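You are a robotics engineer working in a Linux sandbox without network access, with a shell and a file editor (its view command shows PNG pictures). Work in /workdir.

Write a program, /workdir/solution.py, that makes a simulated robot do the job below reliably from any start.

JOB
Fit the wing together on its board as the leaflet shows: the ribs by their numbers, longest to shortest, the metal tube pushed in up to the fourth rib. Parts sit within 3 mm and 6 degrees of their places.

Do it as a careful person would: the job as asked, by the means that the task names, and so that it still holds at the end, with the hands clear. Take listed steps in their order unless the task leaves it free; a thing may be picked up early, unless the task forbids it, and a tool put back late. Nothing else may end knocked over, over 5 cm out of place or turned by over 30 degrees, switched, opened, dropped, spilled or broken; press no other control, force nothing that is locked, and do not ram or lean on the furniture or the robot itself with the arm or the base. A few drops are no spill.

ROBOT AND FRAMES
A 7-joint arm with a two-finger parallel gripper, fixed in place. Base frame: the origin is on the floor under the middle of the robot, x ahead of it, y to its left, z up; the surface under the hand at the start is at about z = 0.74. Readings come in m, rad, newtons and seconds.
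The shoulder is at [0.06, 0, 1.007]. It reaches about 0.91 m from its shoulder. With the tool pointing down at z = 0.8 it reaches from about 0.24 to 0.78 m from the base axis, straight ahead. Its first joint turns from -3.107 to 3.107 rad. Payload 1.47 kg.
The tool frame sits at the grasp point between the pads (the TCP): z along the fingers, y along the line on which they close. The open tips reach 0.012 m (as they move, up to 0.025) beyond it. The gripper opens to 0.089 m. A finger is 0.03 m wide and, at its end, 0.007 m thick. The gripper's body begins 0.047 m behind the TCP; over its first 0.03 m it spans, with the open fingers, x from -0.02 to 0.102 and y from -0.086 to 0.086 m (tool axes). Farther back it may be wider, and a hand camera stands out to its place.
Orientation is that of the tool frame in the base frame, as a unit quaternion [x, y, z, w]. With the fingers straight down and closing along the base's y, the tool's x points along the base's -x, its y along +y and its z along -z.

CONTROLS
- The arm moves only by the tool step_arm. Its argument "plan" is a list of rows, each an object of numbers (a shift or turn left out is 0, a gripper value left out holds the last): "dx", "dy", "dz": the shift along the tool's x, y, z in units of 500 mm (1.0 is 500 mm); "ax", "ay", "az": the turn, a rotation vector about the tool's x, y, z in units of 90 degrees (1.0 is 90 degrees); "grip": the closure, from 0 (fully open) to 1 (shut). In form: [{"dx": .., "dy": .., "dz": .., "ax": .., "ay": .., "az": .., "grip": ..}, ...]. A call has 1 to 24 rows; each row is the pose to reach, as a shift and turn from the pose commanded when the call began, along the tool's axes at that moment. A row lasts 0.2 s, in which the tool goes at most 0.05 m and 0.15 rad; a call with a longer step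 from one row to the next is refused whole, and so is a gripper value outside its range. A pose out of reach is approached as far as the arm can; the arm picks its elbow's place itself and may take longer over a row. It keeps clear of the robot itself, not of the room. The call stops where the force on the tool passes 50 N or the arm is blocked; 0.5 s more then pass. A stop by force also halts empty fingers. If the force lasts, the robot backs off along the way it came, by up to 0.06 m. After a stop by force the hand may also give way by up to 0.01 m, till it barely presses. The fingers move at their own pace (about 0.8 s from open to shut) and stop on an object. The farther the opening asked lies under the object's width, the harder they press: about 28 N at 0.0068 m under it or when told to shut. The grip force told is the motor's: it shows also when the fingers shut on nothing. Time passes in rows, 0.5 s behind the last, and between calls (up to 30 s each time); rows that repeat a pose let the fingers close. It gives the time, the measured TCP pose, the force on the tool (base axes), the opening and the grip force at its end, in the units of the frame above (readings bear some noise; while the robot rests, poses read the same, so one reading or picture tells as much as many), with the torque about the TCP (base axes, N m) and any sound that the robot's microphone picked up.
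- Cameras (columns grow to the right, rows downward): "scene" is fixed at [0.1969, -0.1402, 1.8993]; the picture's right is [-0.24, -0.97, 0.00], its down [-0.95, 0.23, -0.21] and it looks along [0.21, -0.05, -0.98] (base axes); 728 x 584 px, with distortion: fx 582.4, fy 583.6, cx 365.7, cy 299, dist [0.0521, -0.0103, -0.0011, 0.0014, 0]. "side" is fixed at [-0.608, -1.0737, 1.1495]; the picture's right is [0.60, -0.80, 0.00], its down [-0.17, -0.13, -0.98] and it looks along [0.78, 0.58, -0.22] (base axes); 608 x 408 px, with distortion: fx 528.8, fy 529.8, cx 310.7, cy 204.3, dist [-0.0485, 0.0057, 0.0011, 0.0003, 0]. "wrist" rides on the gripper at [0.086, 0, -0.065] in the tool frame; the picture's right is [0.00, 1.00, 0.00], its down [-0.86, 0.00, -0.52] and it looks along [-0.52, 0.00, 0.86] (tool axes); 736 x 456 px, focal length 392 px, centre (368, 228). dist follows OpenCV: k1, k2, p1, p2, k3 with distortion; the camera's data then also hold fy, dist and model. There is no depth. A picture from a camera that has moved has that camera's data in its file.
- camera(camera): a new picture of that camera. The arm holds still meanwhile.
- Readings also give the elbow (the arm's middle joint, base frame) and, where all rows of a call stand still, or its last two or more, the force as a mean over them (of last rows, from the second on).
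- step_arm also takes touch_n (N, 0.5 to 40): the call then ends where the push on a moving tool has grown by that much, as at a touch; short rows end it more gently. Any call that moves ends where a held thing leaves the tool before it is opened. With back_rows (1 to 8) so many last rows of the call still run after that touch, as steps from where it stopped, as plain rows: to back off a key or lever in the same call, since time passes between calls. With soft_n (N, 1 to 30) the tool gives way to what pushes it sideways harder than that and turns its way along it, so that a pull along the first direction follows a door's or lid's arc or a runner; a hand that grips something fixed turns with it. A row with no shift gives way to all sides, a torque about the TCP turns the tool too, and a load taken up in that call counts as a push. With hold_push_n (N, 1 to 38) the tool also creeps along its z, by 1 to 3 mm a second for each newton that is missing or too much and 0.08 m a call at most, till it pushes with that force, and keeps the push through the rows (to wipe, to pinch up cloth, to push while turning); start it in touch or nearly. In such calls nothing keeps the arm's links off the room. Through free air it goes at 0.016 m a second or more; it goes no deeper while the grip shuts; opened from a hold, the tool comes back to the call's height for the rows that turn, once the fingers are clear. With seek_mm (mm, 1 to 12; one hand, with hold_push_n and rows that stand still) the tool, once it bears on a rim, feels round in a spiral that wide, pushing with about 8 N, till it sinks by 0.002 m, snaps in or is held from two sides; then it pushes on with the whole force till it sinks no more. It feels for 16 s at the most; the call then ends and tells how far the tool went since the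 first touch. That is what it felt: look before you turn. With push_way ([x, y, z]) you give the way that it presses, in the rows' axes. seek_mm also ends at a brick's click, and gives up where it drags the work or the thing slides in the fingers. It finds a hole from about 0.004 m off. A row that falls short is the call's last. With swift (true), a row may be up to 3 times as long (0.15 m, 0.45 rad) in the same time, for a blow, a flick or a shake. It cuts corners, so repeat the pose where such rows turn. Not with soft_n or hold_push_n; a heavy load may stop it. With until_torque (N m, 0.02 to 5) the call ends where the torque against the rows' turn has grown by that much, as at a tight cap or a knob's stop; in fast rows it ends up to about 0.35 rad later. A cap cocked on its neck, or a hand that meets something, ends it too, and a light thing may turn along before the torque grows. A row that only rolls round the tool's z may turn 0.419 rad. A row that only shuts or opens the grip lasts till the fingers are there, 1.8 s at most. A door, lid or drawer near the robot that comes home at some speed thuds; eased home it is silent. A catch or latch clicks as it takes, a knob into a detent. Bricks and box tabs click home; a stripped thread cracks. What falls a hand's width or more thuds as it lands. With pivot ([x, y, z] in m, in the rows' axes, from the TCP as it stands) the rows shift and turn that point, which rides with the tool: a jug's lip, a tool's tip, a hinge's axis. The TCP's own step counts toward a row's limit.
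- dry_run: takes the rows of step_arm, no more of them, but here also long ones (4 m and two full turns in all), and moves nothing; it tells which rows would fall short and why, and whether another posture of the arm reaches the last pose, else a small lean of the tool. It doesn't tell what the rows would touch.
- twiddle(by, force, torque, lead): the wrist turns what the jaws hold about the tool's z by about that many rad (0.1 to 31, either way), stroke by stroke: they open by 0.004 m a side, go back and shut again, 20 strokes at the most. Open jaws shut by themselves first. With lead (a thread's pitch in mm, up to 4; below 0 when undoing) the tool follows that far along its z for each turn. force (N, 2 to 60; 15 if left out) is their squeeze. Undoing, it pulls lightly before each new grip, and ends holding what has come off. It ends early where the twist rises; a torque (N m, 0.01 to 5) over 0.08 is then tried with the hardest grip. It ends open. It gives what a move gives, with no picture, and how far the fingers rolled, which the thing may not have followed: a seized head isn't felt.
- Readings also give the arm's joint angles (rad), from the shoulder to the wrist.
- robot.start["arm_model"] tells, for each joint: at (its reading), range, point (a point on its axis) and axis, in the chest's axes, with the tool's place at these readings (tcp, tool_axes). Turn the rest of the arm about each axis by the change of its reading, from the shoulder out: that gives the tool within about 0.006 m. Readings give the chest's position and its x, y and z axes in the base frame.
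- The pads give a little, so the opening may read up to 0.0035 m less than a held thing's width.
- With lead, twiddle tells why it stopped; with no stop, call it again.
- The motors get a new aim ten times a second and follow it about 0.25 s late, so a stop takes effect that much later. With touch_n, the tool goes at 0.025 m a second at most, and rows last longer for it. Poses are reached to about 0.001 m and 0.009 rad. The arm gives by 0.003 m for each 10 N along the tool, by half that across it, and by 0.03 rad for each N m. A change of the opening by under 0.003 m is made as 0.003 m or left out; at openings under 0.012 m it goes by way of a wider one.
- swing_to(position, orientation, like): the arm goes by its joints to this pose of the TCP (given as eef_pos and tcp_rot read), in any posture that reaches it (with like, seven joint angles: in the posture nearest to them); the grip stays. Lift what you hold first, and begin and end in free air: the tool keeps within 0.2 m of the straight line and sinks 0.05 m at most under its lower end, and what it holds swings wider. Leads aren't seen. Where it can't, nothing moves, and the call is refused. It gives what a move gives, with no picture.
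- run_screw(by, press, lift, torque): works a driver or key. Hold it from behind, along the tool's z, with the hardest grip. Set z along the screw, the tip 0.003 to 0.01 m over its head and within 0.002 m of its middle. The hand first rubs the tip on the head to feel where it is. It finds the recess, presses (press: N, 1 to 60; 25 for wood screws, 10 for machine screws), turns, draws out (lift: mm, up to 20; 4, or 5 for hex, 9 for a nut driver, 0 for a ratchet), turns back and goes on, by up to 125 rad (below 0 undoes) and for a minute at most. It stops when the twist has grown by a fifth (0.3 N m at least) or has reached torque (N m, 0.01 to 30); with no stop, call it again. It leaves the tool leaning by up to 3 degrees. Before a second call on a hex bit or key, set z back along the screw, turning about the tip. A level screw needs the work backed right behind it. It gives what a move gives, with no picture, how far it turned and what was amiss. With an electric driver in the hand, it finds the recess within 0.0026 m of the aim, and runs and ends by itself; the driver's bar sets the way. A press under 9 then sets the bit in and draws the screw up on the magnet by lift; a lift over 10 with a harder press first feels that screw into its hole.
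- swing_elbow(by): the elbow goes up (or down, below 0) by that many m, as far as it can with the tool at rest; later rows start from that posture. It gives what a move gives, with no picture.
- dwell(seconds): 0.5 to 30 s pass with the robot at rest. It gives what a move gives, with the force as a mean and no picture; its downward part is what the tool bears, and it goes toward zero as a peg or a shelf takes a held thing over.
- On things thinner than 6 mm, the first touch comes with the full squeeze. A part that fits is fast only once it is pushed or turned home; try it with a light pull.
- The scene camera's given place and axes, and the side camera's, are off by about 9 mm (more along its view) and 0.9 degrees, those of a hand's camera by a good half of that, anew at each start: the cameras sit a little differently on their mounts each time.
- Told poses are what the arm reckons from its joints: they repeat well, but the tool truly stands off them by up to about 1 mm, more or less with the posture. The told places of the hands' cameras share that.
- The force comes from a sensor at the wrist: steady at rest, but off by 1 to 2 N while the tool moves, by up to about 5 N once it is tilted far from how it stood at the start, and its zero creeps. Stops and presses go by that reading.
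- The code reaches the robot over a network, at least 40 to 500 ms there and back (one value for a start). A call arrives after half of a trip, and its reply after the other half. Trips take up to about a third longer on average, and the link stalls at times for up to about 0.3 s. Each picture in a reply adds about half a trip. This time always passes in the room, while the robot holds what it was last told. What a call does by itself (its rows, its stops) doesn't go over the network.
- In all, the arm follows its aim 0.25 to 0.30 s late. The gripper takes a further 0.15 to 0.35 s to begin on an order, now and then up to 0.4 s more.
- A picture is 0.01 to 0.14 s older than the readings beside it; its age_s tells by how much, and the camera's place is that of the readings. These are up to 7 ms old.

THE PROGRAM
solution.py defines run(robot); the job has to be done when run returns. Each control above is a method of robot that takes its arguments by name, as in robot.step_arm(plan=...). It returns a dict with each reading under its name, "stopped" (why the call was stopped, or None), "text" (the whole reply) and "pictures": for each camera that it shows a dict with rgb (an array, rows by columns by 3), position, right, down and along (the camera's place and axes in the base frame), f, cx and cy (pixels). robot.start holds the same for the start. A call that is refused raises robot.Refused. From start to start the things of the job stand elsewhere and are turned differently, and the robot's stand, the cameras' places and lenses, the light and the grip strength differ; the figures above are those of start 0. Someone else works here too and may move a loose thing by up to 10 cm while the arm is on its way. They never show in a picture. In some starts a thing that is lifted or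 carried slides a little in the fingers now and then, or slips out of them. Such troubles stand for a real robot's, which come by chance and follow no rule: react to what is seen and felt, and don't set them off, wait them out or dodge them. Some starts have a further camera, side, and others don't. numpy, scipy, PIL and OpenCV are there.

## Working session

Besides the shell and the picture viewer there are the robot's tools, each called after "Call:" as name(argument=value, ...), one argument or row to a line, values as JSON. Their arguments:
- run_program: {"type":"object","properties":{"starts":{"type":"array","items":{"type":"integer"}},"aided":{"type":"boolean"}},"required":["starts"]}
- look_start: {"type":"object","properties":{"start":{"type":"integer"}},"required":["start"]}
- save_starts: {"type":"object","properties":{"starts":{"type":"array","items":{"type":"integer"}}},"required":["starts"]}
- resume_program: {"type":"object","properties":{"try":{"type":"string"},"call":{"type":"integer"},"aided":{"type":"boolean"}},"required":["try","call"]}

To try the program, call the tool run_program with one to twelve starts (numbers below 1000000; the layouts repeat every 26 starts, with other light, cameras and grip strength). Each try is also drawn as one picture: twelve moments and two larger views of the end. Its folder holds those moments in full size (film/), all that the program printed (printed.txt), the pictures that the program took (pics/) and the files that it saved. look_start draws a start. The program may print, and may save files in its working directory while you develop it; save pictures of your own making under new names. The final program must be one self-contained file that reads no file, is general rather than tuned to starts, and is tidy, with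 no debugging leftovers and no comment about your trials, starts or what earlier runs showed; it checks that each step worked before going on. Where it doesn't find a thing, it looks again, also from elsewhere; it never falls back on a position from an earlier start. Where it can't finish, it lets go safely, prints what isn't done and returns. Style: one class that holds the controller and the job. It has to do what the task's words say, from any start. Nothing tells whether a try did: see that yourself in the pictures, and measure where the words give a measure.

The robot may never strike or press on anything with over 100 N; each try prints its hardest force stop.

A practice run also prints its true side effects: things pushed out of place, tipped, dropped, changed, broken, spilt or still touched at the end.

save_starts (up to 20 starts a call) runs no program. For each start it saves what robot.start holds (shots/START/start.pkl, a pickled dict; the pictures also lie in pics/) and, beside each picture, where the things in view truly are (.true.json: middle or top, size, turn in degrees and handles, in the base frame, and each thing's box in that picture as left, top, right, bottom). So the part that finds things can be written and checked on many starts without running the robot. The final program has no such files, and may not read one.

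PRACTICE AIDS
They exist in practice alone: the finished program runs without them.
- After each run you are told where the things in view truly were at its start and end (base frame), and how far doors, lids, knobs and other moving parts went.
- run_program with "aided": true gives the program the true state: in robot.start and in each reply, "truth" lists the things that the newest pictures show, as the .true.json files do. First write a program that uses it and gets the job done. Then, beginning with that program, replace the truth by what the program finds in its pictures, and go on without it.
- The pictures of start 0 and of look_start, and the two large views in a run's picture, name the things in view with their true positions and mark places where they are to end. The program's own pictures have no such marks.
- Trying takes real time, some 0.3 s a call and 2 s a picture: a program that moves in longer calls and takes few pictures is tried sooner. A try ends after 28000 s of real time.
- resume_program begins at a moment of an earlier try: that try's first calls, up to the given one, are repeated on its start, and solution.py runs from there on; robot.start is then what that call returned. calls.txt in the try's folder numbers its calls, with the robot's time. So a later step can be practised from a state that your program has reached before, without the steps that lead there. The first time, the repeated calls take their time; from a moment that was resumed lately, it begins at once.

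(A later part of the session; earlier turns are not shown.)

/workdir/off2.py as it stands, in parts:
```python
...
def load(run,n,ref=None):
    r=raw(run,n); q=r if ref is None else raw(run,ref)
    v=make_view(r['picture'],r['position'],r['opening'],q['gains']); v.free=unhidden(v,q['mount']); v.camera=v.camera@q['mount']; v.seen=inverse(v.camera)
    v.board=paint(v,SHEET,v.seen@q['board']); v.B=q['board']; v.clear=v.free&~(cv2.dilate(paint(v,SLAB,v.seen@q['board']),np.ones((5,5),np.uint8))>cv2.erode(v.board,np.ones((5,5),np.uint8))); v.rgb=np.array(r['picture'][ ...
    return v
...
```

```bash
cd /workdir && sed -n 1,320p src/d_robot.py
```

```text
# ---------------------------------------------------------------- the job

def require(condition, trouble):
    if not condition:
        raise RuntimeError(trouble)


class WingBuilder:
    """Moves the arm, looks through the hand's camera and fits the parts."""

    def __init__(self, robot):
        self.robot = robot
        self.reply = robot.start
        self.aim = self.measured()
        self.parts = make_parts()
        self.blocks = jig_blocks(self.parts)
        self.jig = joined(self.blocks)
        self.lines = plan_lines()
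        self.sheet = prism([(-210, -117.5), (210, -117.5), (210, 117.5), (-210, 117.5)], 2, -0.01, 0, 5)
        self.slab = moved(prism(box_outline(235, 20), 0, -210, 210, 50), pose(z=-20))
        self.gains = None           # white balance
        self.mount = np.eye(4)      # the camera's true pose, seen from its told pose
        self.board = None           # the board's latest pose
        self.bench = None           # the board's first pose, round which things are laid out
        self.rack = None            # the pose of the ribs' rack
        self.rest_z = REST_Z        # height of the strips' rest, as the arm reckons it
        self.held = None            # pose of the part in the fingers, in the tool's frame

    # ------------------------------------------------------------ the arm

    def measured(self):
        matrix = np.eye(4)
        matrix[:3, :3] = Rotation.from_quat(self.reply['tcp_rot']).as_matrix()
        matrix[:3, 3] = np.array(self.reply['eef_pos']) * 1000
        return matrix

    def opening(self):
        return self.reply['opening'] * 1000

    def follow(self, poses, opening=None, **options):
        """Runs through the poses, one a row; returns whether the last was reached."""
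        for first in range(0, len(poses), 24):
            batch = poses[first:first + 24]
            rows = []
            for target in batch:
                step = untwist(inverse(self.aim) @ target) / ([500] * 3 + [500 * np.pi] * 3)
                rows.append(dict(zip(('dx', 'dy', 'dz', 'ax', 'ay', 'az'), map(float, step))))
                if opening is not None:
                    rows[-1]['grip'] = float(np.clip(1 - opening / FULL_OPENING, 0, 1))
            self.reply = self.robot.step_arm(plan=rows, **options)
            self.trace(batch[-1], options)  #DEV
            here = self.measured()
            if 'lies on the row' in self.reply['text']:
                self.aim = nearest_on_path([self.aim] + batch, here[:3, 3])
                return False
            if self.reply['stopped'] or 'out of reach' in self.reply['text']:
                self.aim = here
                return False
            self.aim = batch[-1]
        return True

    def move(self, *targets, opening=None, stride=45.0, **options):
        return self.follow(trail(self.aim, targets, stride), opening, **options)

    def set_opening(self, opening):
        self.follow([self.aim], opening)

    def swing(self, target):
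        """Goes by the joints into the elbow-up posture, which also makes the commanded pose known exactly."""
        bearing = bearing_of(target[:3, 3])
        like = [bearing, -0.2, 0, 2.0, 0, 1.3, wrap(bearing - heading_of(target))]
        try:
            self.reply = self.robot.swing_to(position=list(target[:3, 3] / 1000), like=list(map(float, like)),
                                             orientation=list(Rotation.from_matrix(target[:3, :3]).as_quat()))
        except self.robot.Refused as error:
            self.note('swing refused', error)  #DEV
            return False
        self.trace(target, 'swing')  #DEV
        self.aim = self.measured() if self.reply['stopped'] else target
        return not self.reply['stopped']

    def unwind(self):
        """Takes up the elbow-up posture in the free air before the shoulder."""
        self.swing(pose(*SHOULDER[:2], 1030, bearing_of(self.aim[:3, 3])) @ hand((340, 0, 0), 0))

    def hazard(self, tool, load=()):
        """A cost for a pose that strains the arm or brings hand or load near the leaflet or the arm's foot."""
        points = apply(tool, np.vstack([HAND, *load]))
        depth = 130 - np.linalg.norm(points[:, :2] - SHOULDER[:2], axis=1).min()
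        if self.bench is not None:
            u, v, z = apply(inverse(self.bench), points).T
            depth = max(depth, np.min([270 - abs(u), v - 220 - 0.25 * z, 260 - z], 0).max())
        return 3 * strain(tool) + max(0.0, depth) / 3

    def easiest(self, options):
        """Of pairs of a cost and a pose, the pose for which cost and hazard are least."""
        return min(options, key=lambda option: option[0] + self.hazard(option[1]))[1]

    def route(self, target, height, load=(), stride=45):
        """Poses up to a height and across to above the target, drawn back from the leaflet where need be."""
        start, end = (raised(tool, max(0.0, height - tool[2, 3])) for tool in (self.aim, target))
        back = np.zeros(3) if self.bench is None else -self.bench[:3, 1]
        options = []
        for first, second in product((0, 70, 140), repeat=2):
            poses = trail(self.aim, [start, shifted(start, first * back), shifted(end, second * back), end], stride)
            options.append(((first + second) / 70 + stride / 45 * sum(self.hazard(tool, load) for tool in poses), poses))
        return min(options, key=lambda option: option[0])[1]

    def travel(self, target, opening=None):
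        """Brings the empty hand to a pose; returns whether it got there."""
        if self.aim[2, 3] < 830:
            self.move(raised(self.aim, 835 - self.aim[2, 3]))
        for _ in range(2):
            poses = self.route(target, CRUISE_Z)
            if not self.follow(poses, opening):
                self.move(raised(self.aim, 40))
            if np.linalg.norm(self.aim[:3, 3] - poses[-1][:3, 3]) < 150:
                self.swing(poses[-1])
                return self.aim is target or self.move(target)
            self.unwind()
        return False

    # ------------------------------------------------------------ the camera

    def view_of(self, picture):
        if self.gains is None:
            self.gains = white_balance(picture['rgb'])
        gains = np.ones(3, np.float32) if self.gains is None else self.gains
        view = make_view(picture, self.measured()[:3, 3], self.opening(), gains)
        view.camera = view.camera @ self.mount
        view.seen = inverse(view.camera)
        view.free = view.board = view.clear = unhidden(view, self.mount)
        if self.board is not None:
            view.board = paint(view, self.sheet, view.seen @ self.board)
            slab, margin = paint(view, self.slab, view.seen @ self.board), np.ones((5, 5), np.uint8)
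            view.clear = view.free & (cv2.dilate(slab, margin) <= cv2.erode(view.board, margin))
        return view

    def photo(self):
        self.reply = self.robot.dwell(seconds=0.5)
        picture = self.robot.camera(camera='wrist')['pictures']['wrist']
        self.keep(picture)  #DEV
        return self.view_of(picture)

    def look(self, tool, opening=FULL_OPENING):
        self.travel(tool, opening)
        return self.photo()

    def look_down(self, point, distance):
        """A view of a point from above."""
        return self.look(self.easiest([
            (2 * abs(lean - CAMERA_TILT) + abs(turn), viewpoint(point, distance, bearing_of(point) + turn, lean))
            for lean in (0.2, 0.35, CAMERA_TILT, 0.7, 0.9) for turn in (0, 0.4, -0.4)]))

    def look_across(self, part, place):
        """A view of a strip's whole length, from the side."""
        middle, distance = apply(place, (0, 0, part.height / 2)), 150 + part.length / 4
        return self.look(self.easiest([
            (cost + 0.2 * abs(wrap(heading - heading_of(self.aim))), viewpoint(middle, distance, heading, lean))
            for heading in heading_of(place) + np.array([0.5, -0.5]) * np.pi
            for cost, lean in ((0, -0.1), (0.3, 0.05), (0.8, 0.2), (1.5, 1.05))]))

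    # ------------------------------------------------------------ the board

    def board_marks(self, view, relation, reach):
        marks = line_marks(view, self.lines, relation, reach), outline_marks(view, self.jig, 'block', relation, reach)
        return [np.vstack(pair) for pair in zip(*marks)]

    def spot_board(self):
        """The board's rough pose and a view of it; looks round the table if it is not in sight."""
        if self.bench is None:
            view = self.photo()
            self.unwind()
        else:
            view = self.look_down(self.bench[:3, 3], 400)
        for bearing in (None, 0.35, -0.3, 0.9, -0.9, 0.0, 1.5, -1.5):
            if bearing is not None:
                point = apply(pose(*SHOULDER[:2], BOARD_Z, bearing), (400, 0, 0))
                view = self.look(viewpoint(point, 420, bearing, 0.3))
            rough = match_blocks(view, self.blocks)
            if rough is not None:
                view = self.look(viewpoint(rough[:3, 3], 330, heading_of(rough) + np.pi / 2, 0.3))
                rough = match_blocks(view, self.blocks)
            if rough is not None:
                return rough, view
        raise RuntimeError('the board is nowhere to be seen')

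    def find_board(self):
        """Finds the board; the first time, more views of it also tell how the camera sits on the hand."""
        first = self.bench is None
        rough, view = self.spot_board()
        views = [view]
        stations = ((-90, 190, 1, 0), (90, 170, 1, 0.1), (-110, 170, 0, 0), (110, 170, 0, 0), (120, 190, 2, 0), (-100, 170, 2, 0))
        for u, distance, turn, lean in stations if first else stations[:2]:
            tool = viewpoint(apply(rough, (u, 0, 0)), distance, heading_of(rough) + turn * np.pi / 2, lean)
            require(self.travel(tool, FULL_OPENING), 'the hand does not get round the board')
            views.append(self.photo())

        def board_at(values):
            return rough @ twist([*values[6:9], 0, 0, values[9]])

        spreads = [10, 10, 10, 15, 15, 15] if first else [0.01] * 6
        values, count = adjust(views, lambda x: [inverse(view.camera @ twist(x[:6])) @ board_at(x) for view in views],
                               self.board_marks, spreads + [10, 10, 0.3, 20], (30, 20, 12, 6, 3, 2))
        self.note('calibrated', values.round(2), count)  #DEV
        require(count > (2500 if first else 300), 'the views of the board do not agree')
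        self.mount, self.board = self.mount @ twist(values[:6]), board_at(values)
        self.bench = self.board if first else self.bench

    def board_in(self, view):
        """The board's pose as this view shows it, free of the arm's own errors; the board slides easily."""
        values, count = adjust([view], lambda x: [view.seen @ self.board @ twist(x)], self.board_marks,
                               [1, 1, 0.2, 0.5, 0.5, 2], (6, 3, 2))
        board = self.board @ twist(values)
        count += len(outline_marks(view, self.sheet, 'sheet', view.seen @ board, 2)[0])
        self.note('board', values.round(2), count)  #DEV
        if count < 25:
            self.board = None
            raise RuntimeError('the board is not where it was')
        if count > 200:
            self.board = self.board @ twist(values * [1, 1, 0, 0, 0, 1])
        return board

    # ------------------------------------------------------------ finding the parts

    def locate(self, part):
        """Looks over the table until the part is found; returns the posture in which it lies."""
        side = -1 if part.kind in ('rib', 'tip') else 1
        points = [apply(self.bench, (side * u, v, -20))
                  for u, v in ((425, 20), (0, 60), (-425, 20), (620, 160), (560, -140), (380, 260), (-600, 120))]
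        if part.last_seen is None:
            ways = [self.survey_rack, self.search] if part.kind == 'rib' else [self.survey]
        else:
            points.insert(0, np.r_[part.last_seen, TABLE_Z])
            ways = [self.search, self.survey_rack] if part.kind == 'rib' else [self.search]
        for point in points:
            wide = self.look_down(point, 430)
            for way in ways:
                found = way(part, wide)
                if found:
                    return found
        raise RuntimeError('it is nowhere to be seen')

    def surfaces(self, place):
        """The heights at which a part may lie at this place."""
        u, v, _ = apply(inverse(self.board), place[:3, 3])
        return [BOARD_Z] if abs(u) < 210 and abs(v) < 118 else [self.rest_z, self.rest_z + TABLE_Z - REST_Z]

    def guess(self, postures, wide):
        """Rough poses of the things in a wide view that may be a part in one of these postures, the likeliest first."""
        layers, bars, guesses = materials(wide), [], []
        taken = [(self.board @ other.place, other.length, 14) for other in self.parts if other.fitted]
        for material, length, width in sorted({(posture.material, *bar_size(posture)) for posture in postures}):
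            racked = [(self.rack, 230, 60)] if material == 'rib' and length < 200 and self.rack is not None else []
            bars += [bar for bar in find_bars(wide, layers[material], length, width, 756, 0.35)[:8] if not any(
                overlap(bar, length, *other) for other in taken + racked + [(other, length, 14) for other in bars])]
        for bar in bars:
            scores = []
            for posture in postures:
                place, _ = fit(posture, raised(bar, -3 - posture.height / 2), [wide], [6, 4, 3, 0.1, 15, 20])
                score = likeness(wide, layers[posture.material], posture.shape, place)
                scores.append(score + (score > 0.4 and right_wood(posture, wide, place)))
            if max(scores) > 0.4:
                guesses.append((max(scores), bar))
        self.note('guesses', [(round(float(score), 2), bar[:2, 3].round()) for score, bar in guesses])  #DEV
        return [bar for _, bar in sorted(guesses, key=lambda guess: -guess[0])]

    def close_look(self, part, bar):
        return self.look_down(bar[:3, 3], 220) if part.kind == 'tip' else self.look_across(part, raised(bar, -7))

    def survey(self, part, wide):
        """Looks closely at each thing that may be the part, lying as it was laid out; returns it, or None."""
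        for bar in self.guess([part], wide):
            close, surfaces = self.close_look(part, bar), self.surfaces(bar)
            place = measure(part, bar, [wide, close], surfaces[-1:] if part.kind == 'tip' else surfaces)
            score = likeness(close, materials(close)['rib' if part.kind == 'edge' else part.kind], part.shape, place)
            self.note('measured', part.name, 0, show(place), round(score, 2), right_wood(part, close, place))  #DEV
            if score > {'edge': 0.72, 'carbon': 0.4}.get(part.kind, 0.5) and right_wood(part, close, place):
                part.pose = upright(part, place)
                if part.kind == 'edge' and abs(place[2, 3] - REST_Z) < 5 and part.pose[2, 0] == 0:
                    self.rest_z = place[2, 3]
                return part
        return None

    def search(self, part, wide):
        """As survey, for a part that may lie anyhow; returns the posture in which it is found, or None."""
        alike = [other for other in self.parts if not other.fitted and other.pose is None
                 and (other.kind == part.kind or {other.kind, part.kind} == {'spar', 'edge'})]
        for bar in self.guess([part, *part.fallen], wide):
            close, surfaces = self.close_look(part, bar), self.surfaces(bar)
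            above = self.look_down(bar[:3, 3], 250)
            found, place, share = identify(alike, bar, [above, close], surfaces + [surfaces[0] + 14])
            self.note('identified', found.name, round(np.degrees(found.roll)), show(place), round(share, 2))  #DEV
            if found.name == part.name and share > 0.4:
                found = as_gripped(part, found, place)
                found.crowding = crowding(above, found, found.pose, self.board)
                return found
        return None

    def survey_rack(self, part, wide):
        """Finds the rack in a wide view and reads which rib stands where; returns the posture of this one, or None."""
        ribs = [rib for rib in self.parts if rib.kind == 'rib']
        for rack in find_bars(wide, materials(wide)['rib'], 212, 100, RACK_Z, 0.6)[:1]:
            if np.cos(heading_of(rack) + np.pi / 2 - bearing_of(rack[:3, 3])) < 0:
                rack = rack @ pose(yaw=np.pi)
            views = [self.look(self.easiest([
                (2 * abs(lean - CAMERA_TILT), viewpoint(apply(rack, (x, -40, 0)), 260, heading_of(rack) + np.pi / 2, lean))
                for lean in (0.35, CAMERA_TILT, 0.7)])) for x in (-30, 30)]
            rack, layers = fit_rack(views, rack)
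            if self.rack is None:
                for rib, place in read_rack(views, layers, rack, ribs):
                    self.note('in rack', rib.name, show(place))  #DEV
                    rib.pose, self.rack = place, rack
                return part if part.pose is not None else None
            others = [rib for rib in ribs if rib.pose is not None]
            for rib in others:
                rib.pose = rack @ inverse(self.rack) @ rib.pose
            self.rack, place = rack, find_stray(views, layers, rack, part, others)
```

```bash
cd /workdir && sed -n '321,$p' src/d_robot.py; cat src/x_dev.py
```

```text
            if place is not None:
                gap = min([abs(apply(inverse(place), rib.pose[:3, 3])[1]) for rib in others] + [26])
                shift = apply(inverse(rack), place[:3, 3])[1]
                self.note('stray', show(place), round(gap, 1), round(shift, 1))  #DEV
                found = part if gap > 17 and abs(shift) < 25 and len(part.blocked) < 2 else posture_of(part, 0.0)
                found.pose = upright(found, place)
                found.crowding = {} if found is part else crowding(views[0], found, found.pose, self.board)
                return found
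        return None

    # ------------------------------------------------------------ taking a part

    def goal(self, part, spot):
        """Where a part is to go; a strip that is laid crosswise gets the end with the fingers toward the robot."""
        return self.board @ part.place @ pose(yaw=np.pi * (part.crosswise and spot < 0))

    def plan_grip(self, part):
        """The tool's pose in the part's frame, its pose for taking it, and the width that it closes on."""
        on_table = part.pose[2, 3] < RACK_Z - 1.5 and part.kind != 'rib'
        rolls = (0, 0.05, 0.1) + ((0.2, 0.3) if on_table or part.kind == 'tube' else ())
        if part.width > 20:
            rolls = (0,)
        leans = (0, 0.17, 0.35, 0.5, 0.65) if part.kind == 'rib' else (0, 0.17, -0.15, 0.35, -0.3)
        ways = (0, np.pi) if part.kind in ('carbon', 'tube') else (0,)
        options = []
        for spot, turn, lean in product(part.spots, (0, np.pi), leans):
            middle, width, tips = section(part, spot)
            corner = 15 * abs(np.sin(lean))
            tips = max(tips, corner - 3) if part.kind == 'tube' else tips + corner - (corner > 5) * (tips > 3) * 2
            grip = hand((spot, middle, tips), turn, lean) @ pose(z=-fingertip(width))
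            cost = part.spots[spot] + 4 * abs(lean) + (lean < 0) + self.hazard(self.goal(part, spot) @ grip)
            cost += 1.5 * (part.kind == 'rib' and turn > 0) + 0.5 * (40 < abs(spot) < 86 and not on_table)
            for way, roll, sign in product(ways, rolls, (1, -1)):
                place = part.pose @ pose(yaw=way)
                tool = place @ pose(z=max(tips, 0) + 3 * roll) @ pose(roll=sign * roll) @ pose(z=-max(tips, 0)) @ grip
                room = 15 * part.crowding.get(-spot if way else spot, 0)
                room += 3 * sum(np.linalg.norm(tool[:2, 3] - point) < 16 for point in part.blocked)
                options.append((cost + 12 * roll + room + self.hazard(tool), grip, tool, place, width))
        cost, grip, tool, part.pose, width = min(options, key=lambda option: option[0])
        self.note('grip', round(cost, 2), show(grip), show(tool), round(width, 1))  #DEV
        return grip, inverse(part.pose) @ tool, width

    def holding(self, width=None):
        """Whether the fingers hold something, or something of this width."""
        return (self.reply['grasp_force'] > 10 and self.opening() > 2.5
                and (width is None or -3 < self.opening() - width < 1.5))

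    def pick(self, part):
        """Checks the part's pose from just above it, grips it and lifts it."""
        grip, reach, width = self.plan_grip(part)
        point = apply(part.pose, (0 if part.kind == 'rib' else grip[0, 3], 0, part.height))
        view = self.look(aimed(part.pose @ reach, point, 160), width + (8 if part.roll else 10))
        ends = 3 if part.kind in ('rib', 'tip') else 0.01
        place, count = fit(part, part.pose, [view], [ends, 3, ends / 2, 0.01, 0.01, 20])
        self.note('hover', untwist(inverse(part.pose) @ place).round(1), count)  #DEV
        part.pose = None
        require(count >= 15, 'it is no longer where it was seen')
        tool = place @ reach
        require(self.move(place @ pose(z=28) @ reach), 'the hand did not get to it')
        self.move(tool, stride=4, touch_n=5)
        short = self.measured()[2, 3] - tool[2, 3]
        if short < 3:
            self.set_opening(0)
        if short >= 3 or not self.holding(None if part.roll else width):
            part.blocked.append(tool[:2, 3])
            raise RuntimeError('the fingers did not get round it')
        slip = untwist(reach @ inverse(self.measured()) @ place)
        self.held = inverse(grip) @ twist(slip * [1, 0, 1, 0, 1, 0])
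        self.move(raised(self.aim, 30), stride=8)
        require(self.holding(), 'it slipped out of the fingers')

    def stand_up(self, fallen, part):
        """Points the hand upward and lets a fallen part tip over onto the lower pad; returns the posture then held."""
        if abs(inverse(self.held)[0, 3] - part.balance) > 12 or abs(np.sin(fallen.roll)) < 0.99 or not self.holding(fallen.width):
            return fallen
        side, bearing = np.sign(fallen.roll), bearing_of(self.board[:3, 3])
        start = pose(*SHOULDER[:2], 880, bearing) @ pose(280, yaw=side * np.pi / 2)
        self.carry(fallen, start)

        def tilt(degrees):
            return self.follow([start @ pose(z=272, roll=-side * angle) @ pose(z=-272) @ inverse(self.held)
                                for angle in np.radians(degrees)])

        require(tilt(np.arange(6, 97, 6)), 'it could not be stood up')
        balance = 90 + np.degrees(np.arctan2(fallen.height, fallen.width))
        for peak in (balance + 3, balance + 6):
            self.set_opening(np.hypot(fallen.width, fallen.height) + 3)
            tilt(96 + (peak - 96) * np.array([0.3, 0.6, 0.85, 1, 1, 1, 0.7, 0.3, 0]))
            self.set_opening(0)
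            self.photo()  #DEV
            self.note('tipped', round(peak), round(self.opening(), 1))  #DEV
            if not self.holding(fallen.width):
                break
        tilt(np.arange(90, -1, -6))
        if not self.holding(part.width):
            return fallen
        self.held = self.held @ pose(z=fallen.height)
        return part

    # ------------------------------------------------------------ fitting a part

    def carry(self, part, place):
        """Brings the part that is held to a pose, gently and close over the work."""
        tool = place @ inverse(self.held)
        load = [apply(self.held, np.outer(np.linspace(-0.5, 0.5, 7), (part.length, 0, 0)))]
        height = BOARD_Z + (24 if part.kind in ('spar', 'edge') else 35) + tool[2, 3] - place[2, 3]
        poses = self.route(tool, height, load, 30)
        arrived = self.follow(poses + path(poses[-1], tool, 20))
        require(self.holding(), 'it slipped out of the fingers')
        require(arrived, 'the hand did not get to the board')

    def sight(self, part):
        """Measures the board and the held part in one picture; returns the tool's pose that fits the part."""
        view = self.photo()
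        require(self.holding(), 'it slipped out of the fingers')
        board = self.board_in(view)
        ends = 2 if part.kind in ('rib', 'tip') else 0.01
        place, count = fit(part, view.tool @ self.held, [view], [ends, 0.5, 0.01, 0.01, 0.01, 3])
        self.note('in hand', untwist(inverse(view.tool @ self.held) @ place).round(2), count)  #DEV
        self.held = inverse(view.tool) @ place
        return board @ part.place @ inverse(self.held)

    def lower(self, tool):
        """Goes down from above a pose until something is touched; returns by how much the hand stays above it."""
        self.move(raised(self.aim, max(0.0, tool[2, 3] + 17 - self.aim[2, 3])), raised(tool, 17), stride=10)
        self.move(raised(tool, -3), stride=1.5, touch_n=5)
        self.note('lowered', untwist(inverse(tool) @ self.measured()).round(1))  #DEV
        return self.measured()[2, 3] - tool[2, 3]

    def seat(self, part, feel):
        """Sets the held part into its place; with feel, tries along its length where it stays high."""
        self.carry(part, raised(self.board @ part.place, 24))
        tool = self.sight(part)
        along = (self.board @ part.place)[:3, 0]
        enough = {'rib': 4.5, 'carbon': 6, 'tip': 12.5}.get(part.kind, 1.6 + max(0, -part.tips))
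        heights = {}
        for shift in (0, 1.2, -1.2, 2.6, -2.6):
            heights[shift] = self.lower(shifted(tool, shift * along))
            require(self.holding(), 'it slipped out of the fingers')
            if heights[shift] < enough or not feel:
                break
        else:
            self.lower(shifted(tool, min(heights, key=lambda shift: heights[shift] + 0.3 * abs(shift)) * along))
        self.let_go()

    def turn_over(self, fallen):
        """Lays a fallen strip across the spars, its held end rolled so far that it tips onto its underside."""
        spot = inverse(self.held)[0, 3]
        level = self.goal(fallen, spot)
        place = level @ resting(fallen.body, -TIPPING * np.sign(fallen.roll) * (abs(spot) > 100))
        self.carry(fallen, raised(level, 32))
        require(self.move(raised(place, 26) @ inverse(self.held)), 'the hand did not get to the board')
        self.photo()  #DEV
        self.move(place @ inverse(self.held), stride=2, touch_n=2)
        self.set_opening(self.opening() + 9)
        self.held = None
        self.move(self.aim @ pose(z=-25), stride=4)

    def let_go(self):
        self.set_opening(np.clip(self.opening() + 8, 12, FULL_OPENING))
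        self.held = None
        self.move(raised(self.aim, 45), stride=12)

    def press(self, part, point):
        """Pushes the part down with the shut fingers; returns by how much its top then stands too high."""
        top = self.board @ part.place @ pose(*point)
        tool = self.easiest([(0.1 * abs(wrap(heading_of(top) + turn - heading_of(self.aim))),
                              top @ hand((0, 0, fingertip(0)), turn)) for turn in (0, np.pi)])
        self.follow(self.route(raised(tool, 30), tool[2, 3] + 30), 0)
        self.set_opening(0)
        self.move(raised(tool, 15))
        self.move(raised(tool, -3), stride=1.5, touch_n=8)
        height = self.measured()[2, 3] - tool[2, 3]
        self.note('pressed', round(height, 1))  #DEV
        self.move(raised(tool, 45), stride=12)
        return height

    def thread(self, part):
        """Feeds the held tube through the ribs' holes as far as the fingers can go, slowly where it meets a rib."""
        def tool_at(back):
            return self.board @ part.place @ pose(-back, side, up + 0.4) @ inverse(self.held)

        last = 64 + inverse(self.held)[0, 3]
        legs = [(face + step, stride) for face in (132, 88, 44) for step, stride in ((4, 2.5), (-5, 0.5))]
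        legs = [leg for leg in legs if leg[0] > last] + [(last, 0.7)]
        self.carry(part, self.board @ part.place @ pose(-140, 0, 15))
        for side, up in ((0, 0), (0, 1.4), (0, -1.4), (1.2, 0.7), (-1.2, 0.7), (1.2, -0.7), (-1.2, -0.7), (0, 2.8), (0, -2.8)):
            self.move(tool_at(140), stride=6)
            all(self.move(tool_at(back), stride=stride, touch_n=2) for back, stride in legs)
            self.note('poked', side, up, apply(inverse(self.board @ part.place), (self.measured() @ self.held)[:3, 3]).round(1))  #DEV
            require(self.holding(), 'it slipped out of the fingers')
            if np.linalg.norm((self.measured() - tool_at(last))[:3, 3]) < 4:
                return self.let_go()
            self.move(tool_at(140), stride=5)
        raise RuntimeError('it does not go through the holes')

    def push_home(self, part, force):
        """Pushes the tube in with the shut fingers; returns whether it comes to a stop where it should."""
        self.board_in(self.look_down((self.board @ part.place)[:3, 3], 240))
        end = self.board @ part.place @ pose(-part.length / 2 - 15, 0, -3)
        tool = self.easiest([(0.1 * abs(wrap(heading_of(end) + turn - heading_of(self.aim))),
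                              end @ hand((0, 0, fingertip(0)), turn)) for turn in (0, np.pi)])
        along = end[:3, 0]
        self.travel(raised(shifted(tool, -62 * along), 30), 0)
        self.set_opening(0)
        self.move(shifted(tool, -62 * along), stride=4, touch_n=4)
        if self.move(shifted(tool, -4 * along), stride=2.5, touch_n=force):
            self.move(shifted(tool, 4 * along), stride=0.4, touch_n=force)
        short = (tool[:3, 3] - self.measured()[:3, 3]) @ along
        self.note('pushed', round(short, 1))  #DEV
        self.move(shifted(self.aim, -6 * along))
        self.move(raised(self.aim, 50), stride=12)
        return abs(short) < 2.2

    def inspect(self, part):
        """Whether a picture shows the part in its place."""
        home = self.board @ part.place
        if part.length > 300:
            view = self.look_across(part, home)
        elif part.kind == 'rib':
            view = self.look(self.easiest([(0.5 * turn, viewpoint(apply(home, (0, -70, 10)), 170, heading_of(home) + turn, 0.1))
                                           for turn in (0, np.pi)]))
        else:
            view = self.look_down(home[:3, 3], 200)
        home = self.board_in(view) @ part.place
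        if part.kind == 'tip':
            guesses, spreads = [home], [3, 3, 1, 0.01, 0.01, 20]
        elif part.kind == 'carbon':
            guesses, spreads = [home], [3, 0.3, 3, 0.01, 20, 3]
        else:
            guesses, spreads = [home, home @ pose(yaw=np.pi)][:1 + (part.kind == 'spar')], [0.05, 0.3, 3, 0.01, 20, 3]
        place, count = max((fit(part, guess, [view], spreads) for guess in guesses), key=lambda option: option[1])
        error = np.linalg.norm(apply(place, part.body.corners) - apply(home, part.body.corners), axis=1).max()
        self.note('inspected', part.name, untwist(inverse(home) @ place).round(1), count, round(error, 1))  #DEV
        return count > 40 and error < 2.2 and (part.kind != 'carbon' or ends_show(view, part, place))

    def install(self, part):
        """One attempt at a part, from finding it to checking it in its place."""
        found = self.locate(part) if part.pose is None else part
        self.pick(found)
        if part.kind == 'tube':
            self.thread(part)
            require(any(self.push_home(part, force) for force in (2, 3, 5)), 'it did not go home')
            return
        if found.crosswise:
            self.turn_over(found)
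            raise RuntimeError('it had fallen over and is laid down again')
        held = self.stand_up(found, part) if found.roll else found
        self.seat(held, feel=found is part)
        require(not held.roll, 'it still lies on its side')
        if part.kind == 'tip':
            self.press(part, (8, -3, part.height))
        require(self.inspect(part), 'it does not sit in its place')

    # ------------------------------------------------------------ the whole job

    def free_hand(self):
        """Lets go after a trouble; a part that is still held is first set down."""
        if self.held is not None and self.holding():
            self.move(raised(self.aim, TABLE_Z + 20 - self.aim[2, 3]), stride=3, touch_n=4)
        self.let_go()

    def work(self):
        try:
            for part in self.parts:
                for _ in range(ATTEMPTS):
                    self.note('=====', part.name)  #DEV
                    try:
                        if self.board is None:
                            self.find_board()
                        self.install(part)
                        part.fitted = True
                        break
                    except RuntimeError as trouble:
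                        print(f'{part.name}: {trouble}')
                        self.trouble(part, trouble)  #DEV
                        part.last_seen = self.aim[:2, 3]
                        self.free_hand()
                require(part.fitted, f'the {part.name} could not be fitted')
        except (RuntimeError, self.robot.Refused) as trouble:
            print(f'Stopped: {trouble}.')
        self.move(raised(self.aim, max(0.0, 950 - self.aim[2, 3])), opening=FULL_OPENING)
        missing = [part.name for part in self.parts if not part.fitted]
        print('Not done: ' + ', '.join(missing) if missing else 'The wing is assembled.')


import pickle, time, traceback, zlib, base64
np.set_printoptions(suppress=True, linewidth=220, precision=2)


def show(m):
    return f"{m[:3, 3].round(1)} ypr{np.degrees(Rotation.from_matrix(m[:3, :3]).as_euler('ZYX')).round(1)}"


class Dev(WingBuilder):
    shots = 0
    troubles = 0
    log = None
    drops = {}

    def out(self, *a):
        if self.log is None:
            self.log = open('log.txt', 'w')
        print(*a, file=self.log, flush=True)

    def note(self, *a):
        self.out(f"[{self.reply['time_s']:.0f}]", *a)

    def trouble(self, part, trouble):
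        self.note('TROUBLE', part.name, trouble)
        self.troubles += 1
        if self.troubles >= LIMIT:
            self.robot.camera(camera='scene')
            raise self.robot.Refused('dev limit')

    def trace(self, target, options):
        r = self.reply
        e = untwist(inverse(target) @ self.measured())
        t = r['text'].split('\n')
        extra = [l for l in t if not any(l.startswith(k) for k in ('time_s', 'eef_pos', 'tcp_rot', 'ft_force', 'moment', 'opening', 'grasp_force', 'joint angles', 'elbow', 'chest', 'joints allow', 'mean force'))]
        self.out(f"   ~{r['time_s']:.1f} at {target[:3, 3].round(1)} h{np.degrees(heading_of(target)):.0f} e{e.round(1)} F{r['ft_force']} M{r['moment']} o{r['opening'] * 1000:.1f} g{r['grasp_force']} {options or ''} {' | '.join(extra)[:260]}")

    def keep(self, picture):
        self.shots += 1
        v = make_view(picture, self.measured()[:3, 3], 0, 1)
        self.out(f"   #pic {self.shots} e{untwist(inverse(self.aim) @ v.tool).round(1)} j{self.reply['joint angles']}")
        pickle.dump(dict(picture=picture, position=self.measured()[:3, 3], aim=self.aim, opening=self.opening(), mount=self.mount, board=self.board, gains=self.gains, held=self.held,
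                         parts=[(p.name, p.pose, p.fitted) for p in self.parts], time=self.reply['time_s'], rest_z=self.rest_z, rack=self.rack), open(f'p{self.shots}.pkl', 'wb'))

    def carry(self, part, place):
        if part.name in self.drops:
            share = self.drops.pop(part.name)
            tool = place @ inverse(self.held)
            poses = self.route(tool, BOARD_Z + (24 if part.kind in ('spar', 'edge') else 35) + tool[2, 3] - place[2, 3], (), 30)
            n = max(1, int(len(poses) * share) - 2)
            self.follow(poses[:n])
            self.follow(poses[n:n + 3] or [self.aim], part.width + 14)
            self.set_opening(0)
            self.note('DROPPED', part.name, share)
            raise RuntimeError('dropped on purpose')
        super().carry(part, place)


LIMIT = 5
STATE = None
DROPS = None
EXPERIMENT = None


def run(robot):
    try:
        d = Dev(robot)
        if STATE:
            s = pickle.loads(base64.b64decode(STATE))
            d.mount, d.board, d.bench, d.gains, d.rest_z = s['mount'], s['board'], s['board'], s['gains'], s.get('rest_z', REST_Z)
            d.rack = s.get('rack')
            todo = []
            for p, (_, at, fitted) in zip(d.parts, s['parts']):
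                p.fitted = fitted
                if not fitted:
                    todo.append(p)
                    p.pose = at if len(todo) > 1 else None
            todo[0].last_seen = d.aim[:2, 3]
            install = d.install
            def some(part):
                if part.fitted:
                    return
                if part.name not in [p.name for p in todo[:s["count"]]]:
                    raise robot.Refused('enough')
                install(part)
            d.install = some
        if DROPS:
            rng = np.random.default_rng(zlib.crc32(repr(robot.start['eef_pos']).encode()))
            d.drops = {name: round(float(rng.uniform(0.05, 0.95)), 2) for name in DROPS(rng)}
            print('drops', d.drops)
        EXPERIMENT(d) if EXPERIMENT else d.work()
    except Exception:
        traceback.print_exc()
```

```bash
cd /workdir && python - <<'E'
import json,glob,numpy as np
for d in sorted(glob.glob('shots/*'),key=lambda s:int(s.split('/')[1]))[:26]:
    f=glob.glob(d+'/pics/*scene*.true.json')
    if not f: print(d,'none'); continue
    t=json.load(open(f[0]))
    things=t if isinstance(t,list) else t.get('things',t)
    if d.endswith('/0'): print(json.dumps(things[:3])[:900])
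    print(d,[ (round(x.get('turn_deg',x.get('turn',0)))) for x in things if 'rib' in x.get('name','') and 'rack' not in x.get('name','')])
E
cat t27.py; cat off2.py; cat lg.py; cat mkresume.py
```

```text
[{"name": "main spar", "centre": [0.425, -0.402, 0.759], "size": [0.334, 0.004, 0.014], "yaw": 3.0, "tilt": 0, "foot_top_z": [0.752, 0.766], "box": [438, 219, 498, 377]}, {"name": "rear spar", "centre": [0.482, -0.715, 0.746], "size": [0.334, 0.004, 0.012], "yaw": -17.0, "tilt": 0, "foot_top_z": [0.74, 0.752], "box": [600, 159, 612, 315]}, {"name": "leading edge", "centre": [0.43, -0.496, 0.759], "size": [0.334, 0.009, 0.014], "yaw": 3.0, "tilt": 0, "foot_top_z": [0.752, 0.766], "box": [481, 206, 546, 363]}]
shots/0 [0, 0, 0, 0, 0, 0, 0, 0]
shots/1 [0, 0, 0, 0, 0, 0, 0, 0]
shots/2 [0, 0, 0, 0, 0, 0, 0, 0]
shots/3 [0, 0, 0, 0, 0, 0, 0, 0]
shots/4 [0, 0, 0, 0, 0, 0, 0, 0]
shots/5 [0, 0, 0, 0, 0, 0, 0, 0]
shots/6 [0, 0, 0, 0, 0, 0, 0, 0]
shots/7 [0, 0, 0, 0, 0, 0, 0, 0]
shots/8 [0, 0, 0, 0, 0, 0, 0, 0]
shots/9 [0, 0, 0, 0, 0, 0, 0, 0]
shots/10 [0, 0, 0, 0, 0, 0, 0, 0]
shots/11 [0, 0, 0, 0, 0, 0, 0, 0]
shots/12 [0, 0, 0, 0, 0, 0, 0, 0]
shots/13 [0, 0, 0, 0, 0, 0, 0, 0]
shots/14 [0, 0, 0, 0, 0, 0, 0, 0]
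shots/15 [0, 0, 0, 0, 0, 0, 0, 0]
shots/16 [0, 0, 0, 0, 0, 0, 0, 0]
shots/17 [0, 0, 0, 0, 0, 0, 0, 0]
shots/18 [0, 0, 0, 0, 0, 0, 0, 0]
shots/19 [0, 0, 0, 0, 0, 0, 0, 0]
shots/20 [0, 0, 0, 0, 0, 0, 0, 0]
shots/21 [0, 0, 0, 0, 0, 0, 0, 0]
shots/22 [0, 0, 0, 0, 0, 0, 0, 0]
shots/23 [0, 0, 0, 0, 0, 0, 0, 0]
shots/24 [0, 0, 0, 0, 0, 0, 0, 0]
shots/25 [0, 0, 0, 0, 0, 0, 0, 0]
from off2 import *
exec(open('src/d_robot.py').read())
def show(m): return f"{m[:3, 3].round(1)} ypr{np.degrees(Rotation.from_matrix(m[:3, :3]).as_euler('ZYX')).round(1)}"
class W(WingBuilder):
    def __init__(s,r):
        s.parts=make_parts(); s.board=s.bench=r['board']; s.rest_z=752; s.rack=None
        for p,(n,at,f) in zip(s.parts,r['parts']): p.pose,p.fitted=at,f
    def note(s,*a): print('   ',*a)
ims=[]
for s,n,name in ((2,38,'rib 1'),(3,57,'rib 5'),(8,36,'rib 2'),(9,54,'rib 6'),(12,36,'rib 2'),(7,49,'rib 2'),(18,36,'rib 2'),(23,33,'rib 1'),(3,33,'rib 1'),(9,42,'rib 4')):
    run=f'018_start{s}'; wide=load(run,n); views=[load(run,n+1),load(run,n+2)]
    w=W(wide.raw); part=[p for p in w.parts if p.name==name][0]; print(run,n,name); t=time.time()
    rack=find_bars(wide, materials(wide)['rib'], 212, 100, RACK_Z, 0.6)[0]
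    if np.cos(heading_of(rack) + np.pi / 2 - bearing_of(rack[:3, 3])) < 0: rack = rack @ pose(yaw=np.pi)
    w.rack,layers=fit_rack(views,rack)
    found=None
    for bar in w.guess([part,*part.fallen],wide):
        su=w.surfaces(bar)
        f,place,share=identify([part],bar,views,su+[su[0]+14]); print('    id',round(np.degrees(f.roll)),show(place),round(share,2))
        if share>0.4:
            found=as_gripped(part,f,place); break
    others=[p for p in w.parts if p.kind=='rib' and p.pose is not None and p is not part]
    st=find_stray(views,layers,w.rack,part,others)
    if st is not None:
        print('    stray',show(st),[round(abs(apply(inverse(st), rib.pose[:3, 3])[1]),1) for rib in others],apply(inverse(w.rack), st[:3, 3]))
        if not found: found=posture_of(part,0.); found.pose=upright(found,st)
    im=views[1].rgb.copy(); v=views[1]
    if found:
        found.crowding=crowding(v,found,found.pose,w.board); print('    roll',round(np.degrees(found.roll)),{int(k):round(float(x),2) for k,x in found.crowding.items()})
        grip,reach,width=w.plan_grip(found)
        for q in outline(v,found.shape,v.seen@found.pose)[1]: cv2.circle(im,tuple(np.round(q).astype(int)),0,(255,0,0),-1)
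        for sd in (1,-1):
            q=project(v,apply(v.seen@found.pose@reach,[(x,sd*(width/2+y),24) for x,y in ((-15,4),(15,4),(15,11),(-15,11))]))
            cv2.polylines(im,[np.round(q).astype(np.int32)],True,(0,0,255))
    ims.append(im[:400,236:736]); print('    t',round(time.time()-t,1))
tile(ims,4,'a',0.8)
import pickle,numpy as np,cv2,time,glob,os,json
np.set_printoptions(suppress=True, linewidth=220, precision=2)
exec(''.join(open(f'/workdir/src/{n}.py').read() for n in ('a_geometry','b_vision','c_find')))
def raw(run,n): return pickle.load(open(f'/workdir/runs/{run}/p{n}.pkl','rb'))
def tile(ims,cols,name,scale=1):
    h,w=ims[0].shape[:2]; rows=(len(ims)+cols-1)//cols
    out=np.zeros((rows*h,cols*w,3),np.uint8)
    for i,im in enumerate(ims): out[i//cols*h:i//cols*h+im.shape[0],i%cols*w:i%cols*w+im.shape[1]]=im[:h,:w] if im.ndim==3 else im[:h,:w,None]
    if scale!=1: out=cv2.resize(out,None,fx=scale,fy=scale,interpolation=cv2.INTER_AREA)
    cv2.imwrite(f'/workdir/v/{name}.png',out[...,::-1])
def pics(run,ns,name,cols=2,scale=1):
    ims=[]
    for n in ns:
        im=np.array(raw(run,n)['picture']['rgb']).copy(); cv2.putText(im,str(n),(10,30),0,1,(255,0,0),2); ims.append(im)
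    tile(ims,cols,name,scale)
PARTS=make_parts(); SHEET=prism(box_outline(235,.1),0,-210,210,50)
SLAB=prism([(-117.5,-20),(117.5,-20),(117.5,0),(-117.5,0)],0,-210,210,50)
STARTS=[0,1,4,5,8,13,20,21,22,24,32,16]
def load(run,n,ref=None):
    r=raw(run,n); q=r if ref is None else raw(run,ref)
    v=make_view(r['picture'],r['position'],r['opening'],q['gains']); v.free=unhidden(v,q['mount']); v.camera=v.camera@q['mount']; v.seen=inverse(v.camera)
    v.board=paint(v,SHEET,v.seen@q['board']); v.B=q['board']; v.clear=v.free&~(cv2.dilate(paint(v,SLAB,v.seen@q['board']),np.ones((5,5),np.uint8))>cv2.erode(v.board,np.ones((5,5),np.uint8))); v.rgb=np.array(r['picture']['rgb']); v.raw=r; v.name=f'{run[4:]}/{n}'
    return v
def truths(run,ns):
    out={}
    for n in ns:
        for t in raw(run,n)['truth'] or []:
            name={'joiner tube':'tube','wing tip block':'tip block'}.get(t['name'],t['name']); yaw=np.radians(t['yaw'])
            if name=='plywood rib': name='rib %d'%round((156-t['size'][1]*1000)/6+1); yaw+=np.pi/2
            if name=='tip block': yaw+=np.pi/2
            h=[p.height for p in PARTS if p.name==name]
            out[name]=pose(t['centre'][0]*1000,t['centre'][1]*1000,t['centre'][2]*1000-(h[0]/2 if h else 0),yaw)
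    return out
LINES=plan_lines(); JIG=joined(jig_blocks(PARTS))
RIM=prism([(-210,-117.5),(210,-117.5),(210,117.5),(-210,117.5)],2,-0.01,0,5)
def picno(run,pat):
    out=[];n=0
    for l in open(f'/workdir/runs/{run}/log.txt'):
        if '#pic' in l: n=int(l.split()[1])
        if pat in l: out.append(n)
    return out
import sys,re
# lg.py run t0 t1 [v]
run,t0,t1=sys.argv[1],float(sys.argv[2]),float(sys.argv[3]); verbose=len(sys.argv)>4; t=0; pic=0
for l in open(f'/workdir/runs/{run}/log.txt'):
    m=re.match(r'\[(\d+)\]|   ~([\d.]+)',l)
    if m: t=float(m.group(1) or m.group(2))
    if '#pic' in l: pic=l.split()[1]
    if t0<=t<=t1:
        l=re.sub(r' +',' ',l.rstrip()).replace('[ ','[').replace('array','').replace("stopped in row",'STOP').replace('the force on the tool changed by as much as was asked; the commanded pose now lies on the row','touch').replace("{'touch_n': ",'{')
        if l.startswith(' #'): continue
        if l.startswith(' ~'):
            if verbose: print(re.sub(r' M\[[^\]]*\]','',l)[:200])
        else: print(l[:170],f'p{pic}')
import sys,pickle,base64,os
os.system('sh /workdir/build.sh')
r=pickle.load(open(f'/workdir/runs/{sys.argv[1]}/p{sys.argv[2]}.pkl','rb')); r.pop('picture'); r['count']=int(sys.argv[3])
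open('/workdir/solution.py','a').write(f"\nSTATE = {base64.b64encode(pickle.dumps(r))!r}\n")
```

```bash
cd /workdir && python - <<'E'
import json,glob,numpy as np
for d in sorted(glob.glob('shots/*'),key=lambda s:int(s.split('/')[1]))[:26]:
    f=glob.glob(d+'/pics/*scene*.true.json')
    t=json.load(open(f[0]))
    print(d,[ (round(x['yaw'])) for x in t if 'plywood' in x.get('name','')], [(x['name'],x['centre'][:2],x['yaw']) for x in t if 'rack' in x['name']])
E
ls runs | tail -30
```

```text
012_start9
013_start10
014_start5
015_start5
016_start5
017_start14
017_start15
017_start16
017_start17
017_start18
017_start19
017_start20
017_start21
017_start22
017_start23
017_start24
017_start51
018_start10
018_start12
018_start16
018_start18
018_start2
018_start22
018_start23
018_start24
018_start3
018_start7
018_start8
018_start9
019_start14Traceback (most recent call last):
  File "<stdin>", line 5, in <module>
AttributeError: 'str' object has no attribute 'get'
```

```bash
cd /workdir && python - <<'E'
import json,glob,numpy as np
for d in sorted(glob.glob('shots/*'),key=lambda s:int(s.split('/')[1]))[:26]:
    f=glob.glob(d+'/pics/*scene*.true.json')
    t=json.load(open(f[0])); t=t if isinstance(t,list) else t['things']
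    print(d,[ (round(x['yaw'])) for x in t if 'plywood' in x.get('name','')], [(x['name'],x['centre'][:2],x['yaw']) for x in t if 'rack' in x['name']])
E
```

```text
shots/0 [-96, -96, -96, -96, -96, -96, -96, -96] []
shots/1 [-97, -97, -97, -97, -97, -97, -97, -97] []
shots/2 [-27, -27, -27, -27, -27, -27, -27, -27] [('rib rack', [0.093, 0.661], -27.0)]
shots/3 [-68, -68, -68, -68, -68, -68, -68, -68] []
shots/4 [-28, -28, -28, -28, -28, -28, -28, -28] [('rib rack', [0.205, 0.627], -28.0)]
shots/5 [-63, -63, -63, -63, -63, -63, -63, -63] [('rib rack', [0.241, 0.625], -63.0)]
shots/6 [-111, -111, -111, -111, -111, -111, -111, -111] []
shots/7 [-39, -39, -39, -39, -39, -39, -39, -39] []
shots/8 [-70, -70, -70, -70, -70, -70, -70, -70] [('rib rack', [0.121, 0.676], -70.0)]
shots/9 [-55, -55, -55, -55, -55, -55, -55, -55] []
shots/10 [-87, -87, -87, -87, -87, -87, -87, -87] []
shots/11 [-97, -97, -97, -97, -97, -97, -97, -97] []
shots/12 [-60, -60, -60, -60, -60, -60, -60, -60] []
shots/13 [-37, -37, -37, -37, -37, -37, -37, -37] []
shots/14 [-97, -97, -97, -97, -97, -97, -97, -97] []
shots/15 [-88, -88, -88, -88, -88, -88, -88, -88] []
shots/16 [-81, -81, -81, -81, -81, -81, -81, -81] []
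shots/17 [-118, -118, -118, -118, -118, -118, -118, -118] []
shots/18 [-83, -83, -83, -83, -83, -83, -83, -83] [('rib rack', [0.585, 0.399], -83.0)]
shots/19 [-80, -80, -80, -80, -80, -80, -80, -80] []
shots/20 [-34, -34, -34, -34, -34, -34, -34, -34] [('rib rack', [0.142, 0.671], -34.0)]
shots/21 [-49, -49, -49, -49, -49, -49, -49, -49] [('rib rack', [0.21, 0.623], -49.0)]
shots/22 [-45, -45, -45, -45, -45, -45, -45, -45] []
shots/23 [-53, -53, -53, -53, -53, -53, -53, -53] [('rib rack', [0.147, 0.615], -53.0)]
shots/24 [-76, -76, -76, -76, -76, -76, -76, -76] []
shots/25 [-58, -58, -58, -58, -58, -58, -58, -58] []
```

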